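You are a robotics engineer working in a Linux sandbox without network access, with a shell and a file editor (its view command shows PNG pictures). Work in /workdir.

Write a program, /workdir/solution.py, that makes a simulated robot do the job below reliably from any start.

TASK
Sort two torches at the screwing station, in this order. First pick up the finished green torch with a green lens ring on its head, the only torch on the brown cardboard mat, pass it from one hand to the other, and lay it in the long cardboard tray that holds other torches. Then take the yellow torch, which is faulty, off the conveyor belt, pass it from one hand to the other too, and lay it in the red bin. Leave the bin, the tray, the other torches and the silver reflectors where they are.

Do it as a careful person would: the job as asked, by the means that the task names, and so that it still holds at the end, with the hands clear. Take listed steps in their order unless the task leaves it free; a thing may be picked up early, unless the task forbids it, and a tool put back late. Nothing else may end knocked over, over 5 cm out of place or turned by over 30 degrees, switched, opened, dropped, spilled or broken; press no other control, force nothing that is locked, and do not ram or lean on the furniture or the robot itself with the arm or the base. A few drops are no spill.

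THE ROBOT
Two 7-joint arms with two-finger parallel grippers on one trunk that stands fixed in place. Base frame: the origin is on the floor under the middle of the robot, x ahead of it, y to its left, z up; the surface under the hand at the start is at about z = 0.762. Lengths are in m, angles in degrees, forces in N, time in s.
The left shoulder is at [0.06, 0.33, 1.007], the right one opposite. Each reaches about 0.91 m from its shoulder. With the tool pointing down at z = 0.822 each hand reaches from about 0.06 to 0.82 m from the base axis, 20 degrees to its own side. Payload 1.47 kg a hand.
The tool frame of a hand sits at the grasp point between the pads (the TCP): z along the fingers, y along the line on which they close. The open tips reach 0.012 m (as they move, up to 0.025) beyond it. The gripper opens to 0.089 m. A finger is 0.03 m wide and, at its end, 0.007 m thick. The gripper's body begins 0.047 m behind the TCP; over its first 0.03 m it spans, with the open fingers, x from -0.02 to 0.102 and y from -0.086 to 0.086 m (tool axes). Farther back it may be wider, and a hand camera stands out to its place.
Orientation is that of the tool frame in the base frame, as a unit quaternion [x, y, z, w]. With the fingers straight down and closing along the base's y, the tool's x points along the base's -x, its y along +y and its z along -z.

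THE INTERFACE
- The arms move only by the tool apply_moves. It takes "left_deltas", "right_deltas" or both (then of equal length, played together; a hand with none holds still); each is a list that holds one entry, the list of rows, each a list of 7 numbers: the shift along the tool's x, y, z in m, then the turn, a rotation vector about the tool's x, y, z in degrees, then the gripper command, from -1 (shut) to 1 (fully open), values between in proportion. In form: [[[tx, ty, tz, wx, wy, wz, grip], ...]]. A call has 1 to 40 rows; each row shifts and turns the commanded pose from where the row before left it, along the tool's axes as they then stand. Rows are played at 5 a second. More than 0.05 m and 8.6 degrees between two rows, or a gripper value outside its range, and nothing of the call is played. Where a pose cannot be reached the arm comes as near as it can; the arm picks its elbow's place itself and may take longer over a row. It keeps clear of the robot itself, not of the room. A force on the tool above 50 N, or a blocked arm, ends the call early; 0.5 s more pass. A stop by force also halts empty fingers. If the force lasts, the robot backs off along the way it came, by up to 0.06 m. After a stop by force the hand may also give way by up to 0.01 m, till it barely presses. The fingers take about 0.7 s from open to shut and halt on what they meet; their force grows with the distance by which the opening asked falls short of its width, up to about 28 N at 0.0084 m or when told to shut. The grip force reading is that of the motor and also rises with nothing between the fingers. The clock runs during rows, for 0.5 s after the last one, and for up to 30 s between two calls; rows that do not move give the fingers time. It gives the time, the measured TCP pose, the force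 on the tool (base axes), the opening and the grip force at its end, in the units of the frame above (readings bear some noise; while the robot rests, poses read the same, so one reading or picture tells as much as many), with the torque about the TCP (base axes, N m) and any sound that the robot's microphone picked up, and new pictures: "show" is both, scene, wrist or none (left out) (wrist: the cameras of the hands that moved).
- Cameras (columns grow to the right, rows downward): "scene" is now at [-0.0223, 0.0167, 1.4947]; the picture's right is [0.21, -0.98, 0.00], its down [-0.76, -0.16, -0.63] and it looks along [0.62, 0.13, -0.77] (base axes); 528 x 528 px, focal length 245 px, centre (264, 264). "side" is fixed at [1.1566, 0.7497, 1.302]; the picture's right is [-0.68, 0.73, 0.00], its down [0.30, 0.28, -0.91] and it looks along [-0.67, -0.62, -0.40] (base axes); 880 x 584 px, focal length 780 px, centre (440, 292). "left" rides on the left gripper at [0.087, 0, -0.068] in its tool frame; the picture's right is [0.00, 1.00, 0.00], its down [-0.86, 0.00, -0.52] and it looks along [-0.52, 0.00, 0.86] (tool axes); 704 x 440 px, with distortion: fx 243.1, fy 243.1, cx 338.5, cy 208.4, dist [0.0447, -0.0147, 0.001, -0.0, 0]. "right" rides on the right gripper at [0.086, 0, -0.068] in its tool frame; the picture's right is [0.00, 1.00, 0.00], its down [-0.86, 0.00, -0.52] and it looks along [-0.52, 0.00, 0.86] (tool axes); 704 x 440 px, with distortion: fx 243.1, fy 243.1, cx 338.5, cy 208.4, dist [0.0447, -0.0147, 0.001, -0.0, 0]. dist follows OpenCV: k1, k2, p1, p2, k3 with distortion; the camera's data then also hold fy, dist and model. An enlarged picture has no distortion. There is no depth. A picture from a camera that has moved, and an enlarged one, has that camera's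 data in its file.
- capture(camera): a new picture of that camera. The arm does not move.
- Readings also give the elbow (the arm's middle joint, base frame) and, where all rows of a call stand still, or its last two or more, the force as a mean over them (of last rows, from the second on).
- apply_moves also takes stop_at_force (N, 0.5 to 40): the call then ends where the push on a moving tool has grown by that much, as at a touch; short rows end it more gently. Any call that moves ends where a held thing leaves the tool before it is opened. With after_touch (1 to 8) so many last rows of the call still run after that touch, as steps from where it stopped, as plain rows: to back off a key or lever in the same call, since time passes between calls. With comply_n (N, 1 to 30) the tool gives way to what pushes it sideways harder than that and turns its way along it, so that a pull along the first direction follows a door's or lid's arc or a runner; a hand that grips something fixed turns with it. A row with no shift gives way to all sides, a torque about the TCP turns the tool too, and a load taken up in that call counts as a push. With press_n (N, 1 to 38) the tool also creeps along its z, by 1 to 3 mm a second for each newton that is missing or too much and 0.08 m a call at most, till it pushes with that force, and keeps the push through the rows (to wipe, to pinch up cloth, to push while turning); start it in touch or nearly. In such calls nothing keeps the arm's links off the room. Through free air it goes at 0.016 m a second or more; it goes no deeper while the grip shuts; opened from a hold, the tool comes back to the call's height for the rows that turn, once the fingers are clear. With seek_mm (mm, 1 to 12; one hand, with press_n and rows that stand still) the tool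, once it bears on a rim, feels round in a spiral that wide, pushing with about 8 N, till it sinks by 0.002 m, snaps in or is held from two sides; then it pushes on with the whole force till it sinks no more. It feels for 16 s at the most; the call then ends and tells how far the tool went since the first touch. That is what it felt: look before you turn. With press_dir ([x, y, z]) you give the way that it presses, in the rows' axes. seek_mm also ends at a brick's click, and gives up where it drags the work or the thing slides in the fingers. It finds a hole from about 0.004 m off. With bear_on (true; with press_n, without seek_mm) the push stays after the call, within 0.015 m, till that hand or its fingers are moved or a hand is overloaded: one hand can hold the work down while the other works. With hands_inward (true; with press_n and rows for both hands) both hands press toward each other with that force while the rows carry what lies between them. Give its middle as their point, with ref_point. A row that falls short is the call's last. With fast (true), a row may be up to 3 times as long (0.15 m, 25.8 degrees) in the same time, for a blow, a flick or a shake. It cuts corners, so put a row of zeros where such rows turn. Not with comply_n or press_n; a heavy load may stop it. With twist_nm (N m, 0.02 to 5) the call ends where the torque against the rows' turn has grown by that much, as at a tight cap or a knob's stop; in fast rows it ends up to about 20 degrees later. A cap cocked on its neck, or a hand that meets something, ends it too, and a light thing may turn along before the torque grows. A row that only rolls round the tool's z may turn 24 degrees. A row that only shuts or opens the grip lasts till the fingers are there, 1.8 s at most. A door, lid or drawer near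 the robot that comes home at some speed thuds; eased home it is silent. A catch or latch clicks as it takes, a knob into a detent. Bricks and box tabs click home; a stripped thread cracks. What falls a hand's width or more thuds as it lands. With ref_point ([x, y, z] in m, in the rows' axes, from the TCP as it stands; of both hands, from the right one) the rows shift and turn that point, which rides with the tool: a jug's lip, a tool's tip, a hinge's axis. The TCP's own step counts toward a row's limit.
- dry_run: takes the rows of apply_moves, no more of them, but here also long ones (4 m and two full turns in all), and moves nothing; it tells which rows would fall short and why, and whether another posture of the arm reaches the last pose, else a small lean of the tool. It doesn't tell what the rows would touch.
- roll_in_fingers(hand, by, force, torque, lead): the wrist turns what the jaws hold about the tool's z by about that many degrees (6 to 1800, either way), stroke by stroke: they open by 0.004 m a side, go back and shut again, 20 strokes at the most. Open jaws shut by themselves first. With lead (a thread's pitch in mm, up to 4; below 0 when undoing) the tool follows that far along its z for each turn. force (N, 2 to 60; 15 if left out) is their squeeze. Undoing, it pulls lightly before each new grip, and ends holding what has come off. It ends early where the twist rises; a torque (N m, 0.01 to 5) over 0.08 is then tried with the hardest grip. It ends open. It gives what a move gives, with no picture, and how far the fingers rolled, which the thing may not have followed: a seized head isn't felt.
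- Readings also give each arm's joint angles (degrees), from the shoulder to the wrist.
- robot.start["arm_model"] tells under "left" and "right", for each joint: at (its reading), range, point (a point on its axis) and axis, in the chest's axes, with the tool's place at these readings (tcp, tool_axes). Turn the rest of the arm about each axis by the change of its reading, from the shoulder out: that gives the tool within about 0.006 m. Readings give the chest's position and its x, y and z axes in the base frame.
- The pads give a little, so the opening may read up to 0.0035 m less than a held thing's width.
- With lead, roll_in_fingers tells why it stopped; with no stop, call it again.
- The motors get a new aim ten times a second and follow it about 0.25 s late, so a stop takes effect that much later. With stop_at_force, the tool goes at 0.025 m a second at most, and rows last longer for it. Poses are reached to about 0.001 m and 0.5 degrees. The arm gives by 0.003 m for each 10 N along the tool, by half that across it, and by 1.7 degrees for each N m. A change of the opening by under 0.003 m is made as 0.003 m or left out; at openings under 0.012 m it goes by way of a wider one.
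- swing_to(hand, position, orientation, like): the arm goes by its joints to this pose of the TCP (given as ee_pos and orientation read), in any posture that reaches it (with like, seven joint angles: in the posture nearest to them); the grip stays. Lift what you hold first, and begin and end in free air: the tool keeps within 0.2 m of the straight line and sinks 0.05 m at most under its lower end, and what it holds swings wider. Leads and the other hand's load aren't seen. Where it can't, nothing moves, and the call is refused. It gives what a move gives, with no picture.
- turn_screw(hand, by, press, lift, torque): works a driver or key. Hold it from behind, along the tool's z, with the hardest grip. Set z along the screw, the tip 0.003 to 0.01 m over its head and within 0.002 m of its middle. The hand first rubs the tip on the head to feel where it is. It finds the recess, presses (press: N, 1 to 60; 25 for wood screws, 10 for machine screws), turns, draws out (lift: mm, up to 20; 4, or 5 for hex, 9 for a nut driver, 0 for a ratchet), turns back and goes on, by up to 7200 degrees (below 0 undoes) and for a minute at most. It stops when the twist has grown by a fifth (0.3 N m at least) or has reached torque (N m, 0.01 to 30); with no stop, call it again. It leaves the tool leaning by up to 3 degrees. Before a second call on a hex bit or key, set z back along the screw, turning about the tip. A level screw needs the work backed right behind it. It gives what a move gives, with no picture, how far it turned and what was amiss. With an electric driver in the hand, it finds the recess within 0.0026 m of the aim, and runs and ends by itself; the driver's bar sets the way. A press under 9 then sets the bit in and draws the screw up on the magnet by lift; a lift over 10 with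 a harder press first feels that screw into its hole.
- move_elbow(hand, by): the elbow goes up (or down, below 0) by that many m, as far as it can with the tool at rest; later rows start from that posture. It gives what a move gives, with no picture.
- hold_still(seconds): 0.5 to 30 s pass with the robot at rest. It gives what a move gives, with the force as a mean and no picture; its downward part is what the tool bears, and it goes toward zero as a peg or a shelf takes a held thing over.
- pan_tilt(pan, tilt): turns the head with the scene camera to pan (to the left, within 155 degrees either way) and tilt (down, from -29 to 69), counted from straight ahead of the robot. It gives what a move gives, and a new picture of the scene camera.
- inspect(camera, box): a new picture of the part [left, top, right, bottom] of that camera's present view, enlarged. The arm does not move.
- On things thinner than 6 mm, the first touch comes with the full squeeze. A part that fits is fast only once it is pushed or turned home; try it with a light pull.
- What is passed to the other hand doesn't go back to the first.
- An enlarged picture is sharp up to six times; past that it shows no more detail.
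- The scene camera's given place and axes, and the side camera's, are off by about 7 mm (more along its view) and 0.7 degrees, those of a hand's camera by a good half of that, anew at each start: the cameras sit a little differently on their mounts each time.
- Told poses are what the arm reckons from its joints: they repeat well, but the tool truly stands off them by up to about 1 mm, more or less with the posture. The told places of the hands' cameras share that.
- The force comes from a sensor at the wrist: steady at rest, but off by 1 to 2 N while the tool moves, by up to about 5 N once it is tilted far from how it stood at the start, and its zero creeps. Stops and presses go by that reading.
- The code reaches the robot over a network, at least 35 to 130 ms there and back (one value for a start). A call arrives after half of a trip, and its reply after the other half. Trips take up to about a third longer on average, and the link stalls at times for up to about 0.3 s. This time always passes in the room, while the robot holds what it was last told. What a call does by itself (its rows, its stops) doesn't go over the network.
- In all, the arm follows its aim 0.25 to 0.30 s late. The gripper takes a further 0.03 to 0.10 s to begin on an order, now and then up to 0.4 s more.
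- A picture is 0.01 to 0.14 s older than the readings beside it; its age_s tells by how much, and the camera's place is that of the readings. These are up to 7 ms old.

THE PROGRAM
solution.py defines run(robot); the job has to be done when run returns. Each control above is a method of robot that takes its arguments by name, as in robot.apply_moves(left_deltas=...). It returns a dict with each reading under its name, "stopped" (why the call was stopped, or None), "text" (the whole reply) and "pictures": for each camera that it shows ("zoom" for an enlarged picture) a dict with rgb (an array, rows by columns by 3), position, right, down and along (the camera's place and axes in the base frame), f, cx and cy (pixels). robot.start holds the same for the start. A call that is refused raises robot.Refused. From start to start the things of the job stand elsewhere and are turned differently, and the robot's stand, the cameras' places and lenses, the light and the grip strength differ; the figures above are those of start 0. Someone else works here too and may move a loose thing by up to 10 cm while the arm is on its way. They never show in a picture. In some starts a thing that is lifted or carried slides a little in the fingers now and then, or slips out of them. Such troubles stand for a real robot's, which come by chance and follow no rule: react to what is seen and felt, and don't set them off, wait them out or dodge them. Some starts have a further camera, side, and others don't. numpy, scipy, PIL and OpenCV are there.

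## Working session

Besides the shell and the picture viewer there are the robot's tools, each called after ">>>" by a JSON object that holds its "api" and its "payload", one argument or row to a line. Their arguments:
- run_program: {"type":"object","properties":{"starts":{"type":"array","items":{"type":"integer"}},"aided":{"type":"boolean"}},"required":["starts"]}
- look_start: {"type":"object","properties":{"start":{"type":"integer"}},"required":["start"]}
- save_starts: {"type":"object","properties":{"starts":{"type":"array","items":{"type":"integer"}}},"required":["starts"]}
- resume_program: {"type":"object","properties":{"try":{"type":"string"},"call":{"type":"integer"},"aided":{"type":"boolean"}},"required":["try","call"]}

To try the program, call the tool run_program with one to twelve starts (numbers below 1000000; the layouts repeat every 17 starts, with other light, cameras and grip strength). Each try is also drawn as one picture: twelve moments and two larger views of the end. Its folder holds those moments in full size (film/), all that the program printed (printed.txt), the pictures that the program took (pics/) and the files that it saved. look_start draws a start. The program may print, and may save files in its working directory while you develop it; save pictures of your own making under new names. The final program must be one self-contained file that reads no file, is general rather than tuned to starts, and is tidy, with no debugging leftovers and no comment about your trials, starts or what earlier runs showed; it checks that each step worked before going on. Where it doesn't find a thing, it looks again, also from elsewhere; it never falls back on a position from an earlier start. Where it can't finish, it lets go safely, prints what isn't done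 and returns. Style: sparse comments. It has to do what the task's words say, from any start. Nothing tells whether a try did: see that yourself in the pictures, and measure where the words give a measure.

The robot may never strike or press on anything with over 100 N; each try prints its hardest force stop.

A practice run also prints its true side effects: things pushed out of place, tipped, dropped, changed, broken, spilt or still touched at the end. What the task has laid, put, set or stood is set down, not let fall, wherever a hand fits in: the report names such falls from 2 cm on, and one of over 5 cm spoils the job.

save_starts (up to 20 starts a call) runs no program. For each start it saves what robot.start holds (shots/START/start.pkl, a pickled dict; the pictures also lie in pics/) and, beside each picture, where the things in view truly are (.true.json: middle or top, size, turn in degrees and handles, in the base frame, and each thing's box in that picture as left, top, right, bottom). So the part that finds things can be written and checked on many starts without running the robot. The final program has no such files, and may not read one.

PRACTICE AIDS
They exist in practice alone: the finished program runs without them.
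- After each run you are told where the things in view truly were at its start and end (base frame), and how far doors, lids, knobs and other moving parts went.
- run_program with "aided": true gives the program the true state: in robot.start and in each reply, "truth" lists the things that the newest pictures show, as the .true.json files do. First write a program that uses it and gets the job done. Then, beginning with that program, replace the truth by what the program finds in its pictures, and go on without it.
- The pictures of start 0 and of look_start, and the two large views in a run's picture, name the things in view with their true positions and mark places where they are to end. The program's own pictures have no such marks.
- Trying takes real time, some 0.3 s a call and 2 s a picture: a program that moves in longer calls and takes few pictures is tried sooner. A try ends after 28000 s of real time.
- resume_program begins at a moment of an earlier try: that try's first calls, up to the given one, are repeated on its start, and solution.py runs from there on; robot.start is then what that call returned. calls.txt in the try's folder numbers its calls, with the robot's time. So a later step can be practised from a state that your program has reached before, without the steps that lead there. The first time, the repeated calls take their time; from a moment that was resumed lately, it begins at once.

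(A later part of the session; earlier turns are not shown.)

```bash
cd /workdir && cat > /tmp/tab.py <<'E'
import json,glob,pickle,numpy as np
for s in range(17):
    st=pickle.load(open(f'shots/{s}/start.pkl','rb'))
    th={}
    for c in ['scene','left','right','side']:
        try: t=json.load(open(f'shots/{s}/pics/000_{c}.true.json'))['things']
        except: continue
        for x in t:
            if 'centre' in x: th[(x['name'],tuple(x['centre']))]=x
    print('==',s,list(st['pictures']),st['left_ee_pos'],st['right_ee_pos'],st['chest position'],st['head pan, tilt'], 'sh',st['arm_model']['left']['point'][0],st['arm_model']['right']['point'][0], st['left_orientation'], st['right_orientation'])
    for k,x in sorted(th.items()):
        if x['name'] in('screwdriver bit','feeder power switch','fitted reflector'):continue
        print('   ',x['name'],x['centre'],x.get('size'),x.get('yaw'),x.get('tilt'),x.get('foot_top_z'))
E
python3 /tmp/tab.py
```

```text
== 0 ['scene', 'right', 'left', 'side'] [0.4605, 0.2428, 1.0566] [0.4315, -0.1685, 1.0312] [0.0, -0.0, 1.0069] [11.9, 50.8] sh [0.06, 0.33, 0.0] [0.06, -0.33, 0.0] [-0.001, 1.0, 0.001, -0.001] [0.0, 1.0, 0.0, 0.0]
    cardboard tray [0.425, 0.333, 0.794] [0.405, 0.226, 0.068] -87.0 0 [0.76, 0.828]
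    green-ringed torch [0.474, -0.035, 0.785] [0.055, 0.055, 0.168] -90.0 85 [0.75, 0.821]
    lens ring [0.554, -0.035, 0.793] [0.06, 0.06, 0.013] -90.0 85 [0.761, 0.824]
    reflector [0.513, 0.383, 0.794] [0.046, 0.046, 0.026] 23.0 18 [0.772, 0.815]
    reflector [0.516, 0.421, 0.79] [0.046, 0.046, 0.026] -48.0 118 [0.756, 0.823]
    reflector [0.61, 0.254, 0.773] [0.046, 0.046, 0.026] 50.0 60 [0.74, 0.806]
    reject bin [0.457, -0.182, 0.792] [0.115, 0.21, 0.06] -85.0 0 [0.762, 0.822]
    screw feeder [0.558, -0.358, 0.832] [0.124, 0.178, 0.14] -94.0 0 [0.762, 0.902]
    screwed torch [0.412, 0.385, 0.787] [0.055, 0.055, 0.168] 93.0 86 [0.753, 0.82]
    screwed torch [0.433, 0.45, 0.787] [0.055, 0.055, 0.168] 93.0 86 [0.753, 0.82]
    unscrewed torch [0.827, 0.056, 0.781] [0.055, 0.055, 0.168] -83.0 86 [0.747, 0.814]
== 1 ['scene', 'right', 'left', 'side'] [0.4399, 0.1447, 1.0263] [0.55, -0.235, 1.0] [-0.0001, 0.0001, 1.007] [12.1, 57.9] sh [0.06, 0.33, 0.0] [0.06, -0.33, 0.0] [0.001, 1.0, 0.0, 0.0] [0.0, 1.0, 0.001, 0.0]
    green-ringed torch [0.424, -0.085, 0.785] [0.055, 0.055, 0.168] -90.0 85 [0.75, 0.821]
    lens ring [0.504, -0.085, 0.793] [0.06, 0.06, 0.013] -90.0 85 [0.761, 0.824]
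    reflector [0.307, 0.095, 0.822] [0.046, 0.046, 0.026] 169.0 15 [0.803, 0.841]
    reflector [0.613, -0.258, 0.771] [0.046, 0.046, 0.026] -68.0 0 [0.758, 0.784]
    screw [0.428, -0.401, 0.849] [0.004, 0.004, 0.01] -94.0 0 [0.844, 0.854]
    screw [0.433, -0.401, 0.849] [0.004, 0.004, 0.01] -94.0 0 [0.844, 0.854]
    screw [0.522, -0.441, 0.84] [0.004, 0.004, 0.01] -118.0 83 [0.836, 0.843]
    screw feeder [0.508, -0.408, 0.832] [0.124, 0.178, 0.14] -94.0 0 [0.762, 0.902]
    screwed torch [0.379, 0.158, 0.787] [0.055, 0.055, 0.168] -83.0 86 [0.753, 0.82]
    screwed torch [0.396, 0.224, 0.787] [0.055, 0.055, 0.168] -83.0 86 [0.753, 0.82]
    screwed torch [0.402, 0.11, 0.787] [0.055, 0.055, 0.168] 97.0 86 [0.753, 0.82]
    unscrewed torch [0.777, 0.006, 0.781] [0.055, 0.055, 0.168] -83.0 86 [0.747, 0.814]
== 2 ['scene', 'right', 'left', 'side'] [0.4288, 0.1744, 1.0305] [0.4238, -0.1858, 1.0244] [0.0, -0.0001, 1.007] [5.6, 53.9] sh [0.06, 0.33, 0.0] [0.06, -0.33, 0.0] [0.0, 1.0, 0.0, 0.0] [0.0, 1.0, 0.0, 0.0]
    cardboard tray [0.398, 0.199, 0.795] [0.405, 0.226, 0.068] -89.0 0 [0.76, 0.83]
    green-ringed torch [0.424, -0.085, 0.785] [0.055, 0.055, 0.168] -90.0 85 [0.75, 0.821]
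    lens ring [0.504, -0.085, 0.793] [0.06, 0.06, 0.013] -90.0 85 [0.761, 0.824]
    reflector [0.488, 0.25, 0.796] [0.046, 0.046, 0.026] 17.0 17 [0.777, 0.816]
    reflector [0.488, 0.289, 0.8] [0.046, 0.046, 0.026] -32.0 101 [0.765, 0.834]
    reflector [0.488, 0.371, 0.823] [0.046, 0.046, 0.026] -15.0 16 [0.804, 0.842]
    reflector [0.56, 0.204, 0.773] [0.046, 0.046, 0.026] 50.0 60 [0.74, 0.806]
    reject bin [0.428, -0.224, 0.792] [0.115, 0.21, 0.06] 113.0 0 [0.762, 0.822]
    screwed torch [0.386, 0.252, 0.787] [0.055, 0.055, 0.168] 92.0 86 [0.753, 0.821]
    screwed torch [0.391, 0.366, 0.787] [0.055, 0.055, 0.168] -89.0 86 [0.753, 0.821]
    screwed torch [0.409, 0.316, 0.787] [0.055, 0.055, 0.168] 92.0 86 [0.753, 0.821]
    unscrewed torch [0.777, 0.006, 0.781] [0.055, 0.055, 0.168] -83.0 86 [0.747, 0.814]
== 3 ['scene', 'right', 'left', 'side'] [0.4487, 0.1131, 1.0376] [0.3971, -0.237, 1.0439] [-0.0, -0.0001, 1.0068] [1.8, 48.9] sh [0.06, 0.33, 0.0] [0.06, -0.33, 0.0] [0.0, 1.0, 0.0, 0.0] [0.0, 1.0, 0.0, 0.0]
    cardboard tray [0.398, 0.199, 0.795] [0.405, 0.226, 0.068] -89.0 0 [0.76, 0.83]
    green-ringed torch [0.424, -0.085, 0.785] [0.055, 0.055, 0.168] -90.0 85 [0.75, 0.821]
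    lens ring [0.504, -0.085, 0.793] [0.06, 0.06, 0.013] -90.0 85 [0.761, 0.824]
    reflector [0.488, 0.25, 0.796] [0.046, 0.046, 0.026] 17.0 17 [0.777, 0.816]
    reflector [0.488, 0.289, 0.8] [0.046, 0.046, 0.026] -32.0 101 [0.765, 0.834]
    reflector [0.56, 0.204, 0.773] [0.046, 0.046, 0.026] 50.0 60 [0.74, 0.806]
    reject bin [0.35, -0.259, 0.792] [0.115, 0.21, 0.06] 91.0 0 [0.762, 0.822]
    screw feeder [0.508, -0.408, 0.832] [0.124, 0.178, 0.14] -94.0 0 [0.762, 0.902]
    screwed torch [0.386, 0.252, 0.787] [0.055, 0.055, 0.168] 92.0 86 [0.753, 0.821]
    screwed torch [0.409, 0.316, 0.787] [0.055, 0.055, 0.168] 92.0 86 [0.753, 0.821]
    unscrewed torch [0.777, 0.006, 0.781] [0.055, 0.055, 0.168] -83.0 86 [0.747, 0.814]
== 4 ['scene', 'right', 'left', 'side'] [0.3557, 0.164, 1.0925] [0.4287, -0.175, 1.0745] [-0.0, 0.0001, 1.007] [5.2, 52.7] sh [0.06, 0.33, 0.0] [0.06, -0.33, 0.0] [0.0, 1.0, 0.0, 0.0] [0.001, 1.0, -0.001, 0.0]
    cardboard tray [0.448, 0.249, 0.795] [0.405, 0.226, 0.068] -89.0 0 [0.76, 0.83]
    green-ringed torch [0.474, -0.035, 0.785] [0.055, 0.055, 0.168] -90.0 85 [0.75, 0.821]
    lens ring [0.554, -0.035, 0.793] [0.06, 0.06, 0.013] -90.0 85 [0.761, 0.824]
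    reflector [0.538, 0.3, 0.796] [0.046, 0.046, 0.026] 17.0 17 [0.777, 0.816]
    reflector [0.538, 0.339, 0.8] [0.046, 0.046, 0.026] -32.0 101 [0.765, 0.834]
    reflector [0.663, -0.208, 0.771] [0.046, 0.046, 0.026] -68.0 0 [0.758, 0.784]
    reject bin [0.412, -0.15, 0.792] [0.115, 0.21, 0.06] 94.0 0 [0.762, 0.822]
    screw feeder [0.558, -0.358, 0.832] [0.124, 0.178, 0.14] -94.0 0 [0.762, 0.902]
    screwed torch [0.436, 0.302, 0.787] [0.055, 0.055, 0.168] 92.0 86 [0.753, 0.821]
    screwed torch [0.459, 0.366, 0.787] [0.055, 0.055, 0.168] 92.0 86 [0.753, 0.821]
    unscrewed torch [0.827, 0.056, 0.781] [0.055, 0.055, 0.168] -83.0 86 [0.747, 0.814]
== 5 ['scene', 'right', 'left', 'side'] [0.4275, 0.1772, 1.0118] [0.3655, -0.1406, 1.0889] [-0.0001, 0.0001, 1.007] [7.6, 49.2] sh [0.06, 0.33, 0.0] [0.06, -0.33, 0.0] [0.0, 1.0, 0.0, 0.0] [0.0, 1.0, 0.0, 0.0]
    cardboard tray [0.448, 0.249, 0.795] [0.405, 0.226, 0.068] -89.0 0 [0.76, 0.83]
    green-ringed torch [0.474, -0.035, 0.785] [0.055, 0.055, 0.168] -90.0 85 [0.75, 0.821]
    lens ring [0.554, -0.035, 0.793] [0.06, 0.06, 0.013] -90.0 85 [0.761, 0.824]
    reflector [0.538, 0.3, 0.796] [0.046, 0.046, 0.026] 17.0 17 [0.777, 0.816]
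    reflector [0.538, 0.339, 0.8] [0.046, 0.046, 0.026] -32.0 101 [0.765, 0.834]
    reflector [0.538, 0.421, 0.823] [0.046, 0.046, 0.026] -15.0 16 [0.804, 0.842]
    reflector [0.61, 0.254, 0.773] [0.046, 0.046, 0.026] 50.0 60 [0.74, 0.806]
    reject bin [0.412, -0.2, 0.792] [0.115, 0.21, 0.06] 91.0 0 [0.762, 0.822]
    screwed torch [0.436, 0.302, 0.787] [0.055, 0.055, 0.168] 92.0 86 [0.753, 0.821]
    screwed torch [0.442, 0.416, 0.787] [0.055, 0.055, 0.168] -89.0 86 [0.753, 0.821]
    screwed torch [0.459, 0.366, 0.787] [0.055, 0.055, 0.168] 92.0 86 [0.753, 0.821]
    unscrewed torch [0.827, 0.056, 0.781] [0.055, 0.055, 0.168] -83.0 86 [0.747, 0.814]
== 6 ['scene', 'right', 'left', 'side'] [0.4263, 0.1803, 1.0248] [0.3721, -0.1231, 1.0756] [-0.0002, 0.0001, 1.007] [10.9, 49.0] sh [0.06, 0.33, 0.0] [0.06, -0.33, 0.0] [0.0, 1.0, 0.0, 0.0] [0.0, 1.0, 0.0, 0.0]
    cardboard tray [0.398, 0.249, 0.795] [0.405, 0.226, 0.068] -89.0 0 [0.76, 0.83]
    green-ringed torch [0.424, -0.035, 0.785] [0.055, 0.055, 0.168] -90.0 85 [0.75, 0.821]
    lens ring [0.504, -0.035, 0.793] [0.06, 0.06, 0.013] -90.0 85 [0.761, 0.824]
    reflector [0.488, 0.3, 0.796] [0.046, 0.046, 0.026] 17.0 17 [0.777, 0.816]
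    reflector [0.488, 0.339, 0.8] [0.046, 0.046, 0.026] -32.0 101 [0.765, 0.834]
    reflector [0.488, 0.421, 0.823] [0.046, 0.046, 0.026] -15.0 16 [0.804, 0.842]
    reflector [0.56, 0.254, 0.773] [0.046, 0.046, 0.026] 50.0 60 [0.74, 0.806]
    reject bin [0.352, -0.176, 0.792] [0.115, 0.21, 0.06] -70.0 0 [0.762, 0.822]
    screwed torch [0.386, 0.302, 0.787] [0.055, 0.055, 0.168] 92.0 86 [0.753, 0.821]
    screwed torch [0.392, 0.416, 0.787] [0.055, 0.055, 0.168] -89.0 86 [0.753, 0.821]
    screwed torch [0.409, 0.366, 0.787] [0.055, 0.055, 0.168] 92.0 86 [0.753, 0.821]
    unscrewed torch [0.777, 0.056, 0.781] [0.055, 0.055, 0.168] -83.0 86 [0.747, 0.814]
== 7 ['scene', 'right', 'left', 'side'] [0.4801, 0.2342, 1.0013] [0.4337, -0.1613, 1.0335] [0.0002, -0.0001, 1.0069] [20.0, 57.0] sh [0.06, 0.33, 0.0] [0.06, -0.33, 0.0] [0.0, 1.0, 0.0, 0.0] [0.0, 1.0, 0.0, 0.0]
    cardboard tray [0.392, 0.386, 0.794] [0.405, 0.226, 0.068] -88.0 0 [0.76, 0.828]
    green-ringed torch [0.424, -0.035, 0.785] [0.055, 0.055, 0.168] -90.0 85 [0.75, 0.821]
    lens ring [0.504, -0.035, 0.793] [0.06, 0.06, 0.013] -90.0 85 [0.761, 0.824]
    reflector [0.481, 0.433, 0.793] [0.046, 0.046, 0.026] 22.0 16 [0.773, 0.814]
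    reflector [0.482, 0.471, 0.789] [0.046, 0.046, 0.026] -61.0 125 [0.757, 0.821]
    reflector [0.56, 0.254, 0.773] [0.046, 0.046, 0.026] 50.0 60 [0.74, 0.806]
    reflector [0.613, -0.208, 0.771] [0.046, 0.046, 0.026] -68.0 0 [0.758, 0.784]
    reject bin [0.44, -0.185, 0.792] [0.115, 0.21, 0.06] -90.0 0 [0.762, 0.822]
    screw feeder [0.508, -0.358, 0.832] [0.124, 0.178, 0.14] -94.0 0 [0.762, 0.902]
    screwed torch [0.38, 0.438, 0.787] [0.055, 0.055, 0.168] 92.0 86 [0.753, 0.82]
    unscrewed torch [0.777, 0.056, 0.781] [0.055, 0.055, 0.168] -83.0 86 [0.747, 0.814]
== 8 ['scene', 'right', 'left', 'side'] [0.3674, 0.1365, 1.0876] [0.422, -0.1898, 1.0448] [0.0001, 0.0, 1.0069] [9.2, 51.2] sh [0.06, 0.33, 0.0] [0.06, -0.33, 0.0] [0.0, 1.0, 0.0, 0.0] [0.001, 1.0, 0.0, 0.001]
    cardboard tray [0.348, 0.249, 0.795] [0.405, 0.226, 0.068] -89.0 0 [0.76, 0.83]
    green-ringed torch [0.374, -0.035, 0.785] [0.055, 0.055, 0.168] -90.0 85 [0.75, 0.821]
    lens ring [0.454, -0.035, 0.793] [0.06, 0.06, 0.013] -90.0 85 [0.761, 0.824]
    reflector [0.438, 0.3, 0.796] [0.046, 0.046, 0.026] 17.0 17 [0.777, 0.816]
    reflector [0.438, 0.339, 0.8] [0.046, 0.046, 0.026] -32.0 101 [0.765, 0.834]
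    reflector [0.51, 0.254, 0.773] [0.046, 0.046, 0.026] 50.0 60 [0.74, 0.806]
    reflector [0.563, -0.208, 0.771] [0.046, 0.046, 0.026] -68.0 0 [0.758, 0.784]
    reject bin [0.35, -0.2, 0.792] [0.115, 0.21, 0.06] -98.0 0 [0.762, 0.822]
    screw feeder [0.458, -0.358, 0.832] [0.124, 0.178, 0.14] -94.0 0 [0.762, 0.902]
    screwed torch [0.336, 0.302, 0.787] [0.055, 0.055, 0.168] 92.0 86 [0.753, 0.821]
    unscrewed torch [0.727, 0.056, 0.781] [0.055, 0.055, 0.168] -83.0 86 [0.747, 0.814]
== 9 ['scene', 'right', 'left', 'side'] [0.4061, 0.2224, 1.0843] [0.4258, -0.182, 1.0071] [-0.0, -0.0001, 1.007] [9.0, 56.7] sh [0.06, 0.33, 0.0] [0.06, -0.33, 0.0] [0.0, 1.0, 0.0, 0.0] [-0.001, 1.0, 0.0, 0.001]
    cardboard tray [0.448, 0.249, 0.795] [0.405, 0.226, 0.068] -89.0 0 [0.76, 0.83]
    green-ringed torch [0.474, -0.035, 0.785] [0.055, 0.055, 0.168] -90.0 85 [0.75, 0.821]
    lens ring [0.554, -0.035, 0.793] [0.06, 0.06, 0.013] -90.0 85 [0.761, 0.824]
    reflector [0.538, 0.3, 0.796] [0.046, 0.046, 0.026] 17.0 17 [0.777, 0.816]
    reflector [0.538, 0.339, 0.8] [0.046, 0.046, 0.026] -32.0 101 [0.765, 0.834]
    reflector [0.663, -0.208, 0.771] [0.046, 0.046, 0.026] -68.0 0 [0.758, 0.784]
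    reject bin [0.417, -0.164, 0.792] [0.115, 0.21, 0.06] -84.0 0 [0.762, 0.822]
    screw feeder [0.558, -0.358, 0.832] [0.124, 0.178, 0.14] -94.0 0 [0.762, 0.902]
    screwed torch [0.436, 0.302, 0.787] [0.055, 0.055, 0.168] 92.0 86 [0.753, 0.821]
    screwed torch [0.459, 0.366, 0.787] [0.055, 0.055, 0.168] 92.0 86 [0.753, 0.821]
    unscrewed torch [0.827, 0.056, 0.781] [0.055, 0.055, 0.168] -83.0 86 [0.747, 0.814]
== 10 ['scene', 'right', 'left', 'side'] [0.4365, 0.1527, 1.0488] [0.4545, -0.2246, 0.9993] [-0.0001, 0.0002, 1.0071] [8.2, 59.1] sh [0.06, 0.33, 0.0] [0.06, -0.33, 0.0] [0.001, 1.0, -0.001, -0.001] [0.0, 1.0, 0.0, 0.0]
    cardboard tray [0.398, 0.249, 0.795] [0.405, 0.226, 0.068] -89.0 0 [0.76, 0.83]
    green-ringed torch [0.424, -0.035, 0.785] [0.055, 0.055, 0.168] -90.0 85 [0.75, 0.821]
    lens ring [0.504, -0.035, 0.793] [0.06, 0.06, 0.013] -90.0 85 [0.761, 0.824]
    reflector [0.488, 0.3, 0.796] [0.046, 0.046, 0.026] 17.0 17 [0.777, 0.816]
    reflector [0.488, 0.339, 0.8] [0.046, 0.046, 0.026] -32.0 101 [0.765, 0.834]
    reflector [0.613, -0.208, 0.771] [0.046, 0.046, 0.026] -68.0 0 [0.758, 0.784]
    reject bin [0.449, -0.163, 0.792] [0.115, 0.21, 0.06] 99.0 0 [0.762, 0.822]
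    screw feeder [0.508, -0.358, 0.832] [0.124, 0.178, 0.14] -94.0 0 [0.762, 0.902]
    screwdriver lever [0.364, -0.446, 0.799] None None None None
    screwed torch [0.386, 0.302, 0.787] [0.055, 0.055, 0.168] 92.0 86 [0.753, 0.821]
    unscrewed torch [0.777, 0.056, 0.781] [0.055, 0.055, 0.168] -83.0 86 [0.747, 0.814]
== 11 ['scene', 'right', 'left', 'side'] [0.3581, 0.1588, 1.0968] [0.425, -0.1849, 1.0563] [0.0002, -0.0001, 1.0071] [10.5, 49.9] sh [0.06, 0.33, 0.0] [0.06, -0.33, 0.0] [0.0, 1.0, 0.0, 0.0] [0.003, 1.0, 0.001, 0.001]
    cardboard tray [0.393, 0.277, 0.795] [0.405, 0.226, 0.068] -89.0 0 [0.76, 0.83]
    electric screwdriver [0.376, -0.443, 0.782] [0.04, 0.042, 0.234] -165.0 90 [0.752, 0.811]
    green-ringed torch [0.424, -0.035, 0.785] [0.055, 0.055, 0.168] -90.0 85 [0.75, 0.821]
    lens ring [0.504, -0.035, 0.793] [0.06, 0.06, 0.013] -90.0 85 [0.761, 0.824]
    reflector [0.483, 0.325, 0.794] [0.046, 0.046, 0.026] 22.0 16 [0.774, 0.815]
    reflector [0.613, -0.208, 0.771] [0.046, 0.046, 0.026] -68.0 0 [0.758, 0.784]
    reject bin [0.415, -0.214, 0.792] [0.115, 0.21, 0.06] -90.0 0 [0.762, 0.822]
    screw feeder [0.508, -0.358, 0.832] [0.124, 0.178, 0.14] -94.0 0 [0.762, 0.902]
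    screwdriver lever [0.364, -0.446, 0.799] None None None None
    screwed torch [0.382, 0.33, 0.787] [0.055, 0.055, 0.168] 91.0 86 [0.753, 0.821]
    unscrewed torch [0.777, 0.056, 0.781] [0.055, 0.055, 0.168] -83.0 86 [0.747, 0.814]
== 12 ['scene', 'right', 'left', 'side'] [0.4259, 0.1817, 1.0624] [0.4344, -0.16, 1.0042] [-0.0, 0.0, 1.007] [17.4, 49.8] sh [0.06, 0.33, 0.0] [0.06, -0.33, 0.0] [0.0, 1.0, 0.0, 0.0] [0.0, 1.0, 0.0, 0.0]
    cardboard tray [0.398, 0.249, 0.795] [0.405, 0.226, 0.068] -89.0 0 [0.76, 0.83]
    green-ringed torch [0.424, -0.035, 0.785] [0.055, 0.055, 0.168] -90.0 85 [0.75, 0.821]
    lens ring [0.504, -0.035, 0.793] [0.06, 0.06, 0.013] -90.0 85 [0.761, 0.824]
    reflector [0.488, 0.3, 0.796] [0.046, 0.046, 0.026] 17.0 17 [0.777, 0.816]
    reflector [0.488, 0.339, 0.8] [0.046, 0.046, 0.026] -32.0 101 [0.765, 0.834]
    reflector [0.56, 0.254, 0.773] [0.046, 0.046, 0.026] 50.0 60 [0.74, 0.806]
    reflector [0.613, -0.208, 0.771] [0.046, 0.046, 0.026] -68.0 0 [0.758, 0.784]
    reject bin [0.414, -0.158, 0.792] [0.115, 0.21, 0.06] 86.0 0 [0.762, 0.822]
    screw feeder [0.508, -0.358, 0.832] [0.124, 0.178, 0.14] -94.0 0 [0.762, 0.902]
    screwed torch [0.386, 0.302, 0.787] [0.055, 0.055, 0.168] 92.0 86 [0.753, 0.821]
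    unscrewed torch [0.777, 0.056, 0.781] [0.055, 0.055, 0.168] -83.0 86 [0.747, 0.814]
== 13 ['scene', 'right', 'left', 'side'] [0.4416, 0.1371, 1.0428] [0.4376, -0.15, 1.0354] [-0.0001, -0.0001, 1.007] [16.5, 53.6] sh [0.06, 0.33, 0.0] [0.06, -0.33, 0.0] [0.0, 1.0, 0.0, 0.0] [0.0, 1.0, 0.0, 0.0]
    cardboard tray [0.348, 0.249, 0.795] [0.405, 0.226, 0.068] -89.0 0 [0.76, 0.83]
    green-ringed torch [0.374, -0.035, 0.785] [0.055, 0.055, 0.168] -90.0 85 [0.75, 0.821]
    lens ring [0.454, -0.035, 0.793] [0.06, 0.06, 0.013] -90.0 85 [0.761, 0.824]
    reflector [0.438, 0.3, 0.796] [0.046, 0.046, 0.026] 17.0 17 [0.777, 0.816]
    reflector [0.438, 0.339, 0.8] [0.046, 0.046, 0.026] -32.0 101 [0.765, 0.834]
    reflector [0.51, 0.254, 0.773] [0.046, 0.046, 0.026] 50.0 60 [0.74, 0.806]
    reflector [0.563, -0.208, 0.771] [0.046, 0.046, 0.026] -68.0 0 [0.758, 0.784]
    reject bin [0.303, -0.188, 0.792] [0.115, 0.21, 0.06] 78.0 0 [0.762, 0.822]
    screw feeder [0.458, -0.358, 0.832] [0.124, 0.178, 0.14] -94.0 0 [0.762, 0.902]
    screwed torch [0.336, 0.302, 0.787] [0.055, 0.055, 0.168] 92.0 86 [0.753, 0.821]
    unscrewed torch [0.727, 0.056, 0.781] [0.055, 0.055, 0.168] -83.0 86 [0.747, 0.814]
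== 14 ['scene', 'right', 'left', 'side'] [0.4264, 0.179, 1.0169] [0.4206, -0.1921, 1.0406] [0.0, -0.0, 1.0069] [2.2, 58.2] sh [0.06, 0.33, 0.0] [0.06, -0.33, 0.0] [0.001, 1.0, 0.0, 0.0] [-0.002, 1.0, 0.001, 0.001]
    cardboard tray [0.448, 0.199, 0.795] [0.405, 0.226, 0.068] -89.0 0 [0.76, 0.83]
    green-ringed torch [0.474, -0.085, 0.785] [0.055, 0.055, 0.168] -90.0 85 [0.75, 0.821]
    lens ring [0.554, -0.085, 0.793] [0.06, 0.06, 0.013] -90.0 85 [0.761, 0.824]
    reflector [0.538, 0.25, 0.796] [0.046, 0.046, 0.026] 17.0 17 [0.777, 0.816]
    reflector [0.538, 0.289, 0.8] [0.046, 0.046, 0.026] -32.0 101 [0.765, 0.834]
    reflector [0.538, 0.371, 0.823] [0.046, 0.046, 0.026] -15.0 16 [0.804, 0.842]
    reflector [0.61, 0.204, 0.773] [0.046, 0.046, 0.026] 50.0 60 [0.74, 0.806]
    reject bin [0.466, -0.232, 0.792] [0.115, 0.21, 0.06] 106.0 0 [0.762, 0.822]
    screwed torch [0.436, 0.252, 0.787] [0.055, 0.055, 0.168] 92.0 86 [0.753, 0.821]
    screwed torch [0.441, 0.366, 0.787] [0.055, 0.055, 0.168] -89.0 86 [0.753, 0.821]
    screwed torch [0.459, 0.316, 0.787] [0.055, 0.055, 0.168] 92.0 86 [0.753, 0.821]
    unscrewed torch [0.827, 0.006, 0.781] [0.055, 0.055, 0.168] -83.0 86 [0.747, 0.814]
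== 15 ['scene', 'right', 'left', 'side'] [0.3739, 0.1159, 1.0815] [0.4224, -0.1894, 1.0159] [-0.0001, 0.0001, 1.007] [-1.8, 49.3] sh [0.06, 0.33, 0.0] [0.06, -0.33, 0.0] [0.0, 1.0, 0.0, 0.0] [0.0, 1.0, 0.0, 0.0]
    cardboard tray [0.448, 0.199, 0.795] [0.405, 0.226, 0.068] -89.0 0 [0.76, 0.83]
    green-ringed torch [0.474, -0.085, 0.785] [0.055, 0.055, 0.168] -90.0 85 [0.75, 0.821]
    lens ring [0.554, -0.085, 0.793] [0.06, 0.06, 0.013] -90.0 85 [0.761, 0.824]
    reflector [0.538, 0.25, 0.796] [0.046, 0.046, 0.026] 17.0 17 [0.777, 0.816]
    reflector [0.538, 0.289, 0.8] [0.046, 0.046, 0.026] -32.0 101 [0.765, 0.834]
    reflector [0.663, -0.258, 0.771] [0.046, 0.046, 0.026] -68.0 0 [0.758, 0.784]
    reject bin [0.419, -0.243, 0.792] [0.115, 0.21, 0.06] -98.0 0 [0.762, 0.822]
    screw feeder [0.558, -0.408, 0.832] [0.124, 0.178, 0.14] -94.0 0 [0.762, 0.902]
    screwed torch [0.436, 0.252, 0.787] [0.055, 0.055, 0.168] 92.0 86 [0.753, 0.821]
    screwed torch [0.459, 0.316, 0.787] [0.055, 0.055, 0.168] 92.0 86 [0.753, 0.821]
    unscrewed torch [0.827, 0.006, 0.781] [0.055, 0.055, 0.168] -83.0 86 [0.747, 0.814]
== 16 ['scene', 'right', 'left', 'side'] [0.3682, 0.1347, 1.0965] [0.434, -0.1616, 1.0245] [0.0, -0.0, 1.0068] [9.8, 55.4] sh [0.06, 0.33, 0.0] [0.06, -0.33, 0.0] [-0.001, 1.0, 0.0, 0.0] [0.001, 1.0, 0.0, 0.0]
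    green-ringed torch [0.424, -0.035, 0.785] [0.055, 0.055, 0.168] -90.0 85 [0.75, 0.821]
    lens ring [0.504, -0.035, 0.793] [0.06, 0.06, 0.013] -90.0 85 [0.761, 0.824]
    reflector [0.262, 0.105, 0.824] [0.046, 0.046, 0.026] 162.0 15 [0.805, 0.843]
    reflector [0.264, 0.188, 0.799] [0.046, 0.046, 0.026] 143.0 107 [0.764, 0.835]
    reflector [0.613, -0.208, 0.771] [0.046, 0.046, 0.026] -68.0 0 [0.758, 0.784]
    reject bin [0.411, -0.171, 0.792] [0.115, 0.21, 0.06] 104.0 0 [0.762, 0.822]
    screw feeder [0.508, -0.358, 0.832] [0.124, 0.178, 0.14] -94.0 0 [0.762, 0.902]
    screwed torch [0.342, 0.159, 0.788] [0.055, 0.055, 0.168] -89.0 86 [0.754, 0.822]
    screwed torch [0.358, 0.108, 0.789] [0.055, 0.055, 0.168] 90.0 86 [0.755, 0.822]
    screwed torch [0.366, 0.222, 0.788] [0.055, 0.055, 0.168] -89.0 86 [0.754, 0.822]
    unscrewed torch [0.777, 0.056, 0.781] [0.055, 0.055, 0.168] -83.0 86 [0.747, 0.814]
```

```bash
cd /workdir && mkdir -p v && python3 -c "
from PIL import Image
import os
for cam,(w,h),nc in [('scene',(528,528),3),('side',(880,584),2),('left',(704,440),3),('right',(704,440),3)]:
    for part,ss in enumerate([range(0,9),range(9,17)]):
        ss=list(ss); nr=(len(ss)+nc-1)//nc
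        M=Image.new('RGB',(w*nc,h*nr))
        for i,s in enumerate(ss):
            p=f'shots/{s}/pics/000_{cam}.png'
            if os.path.exists(p): M.paste(Image.open(p),((i%nc)*w,(i//nc)*h))
        M.save(f'v/m_{cam}_{part}.png')
"
```

```text
(no output)
```

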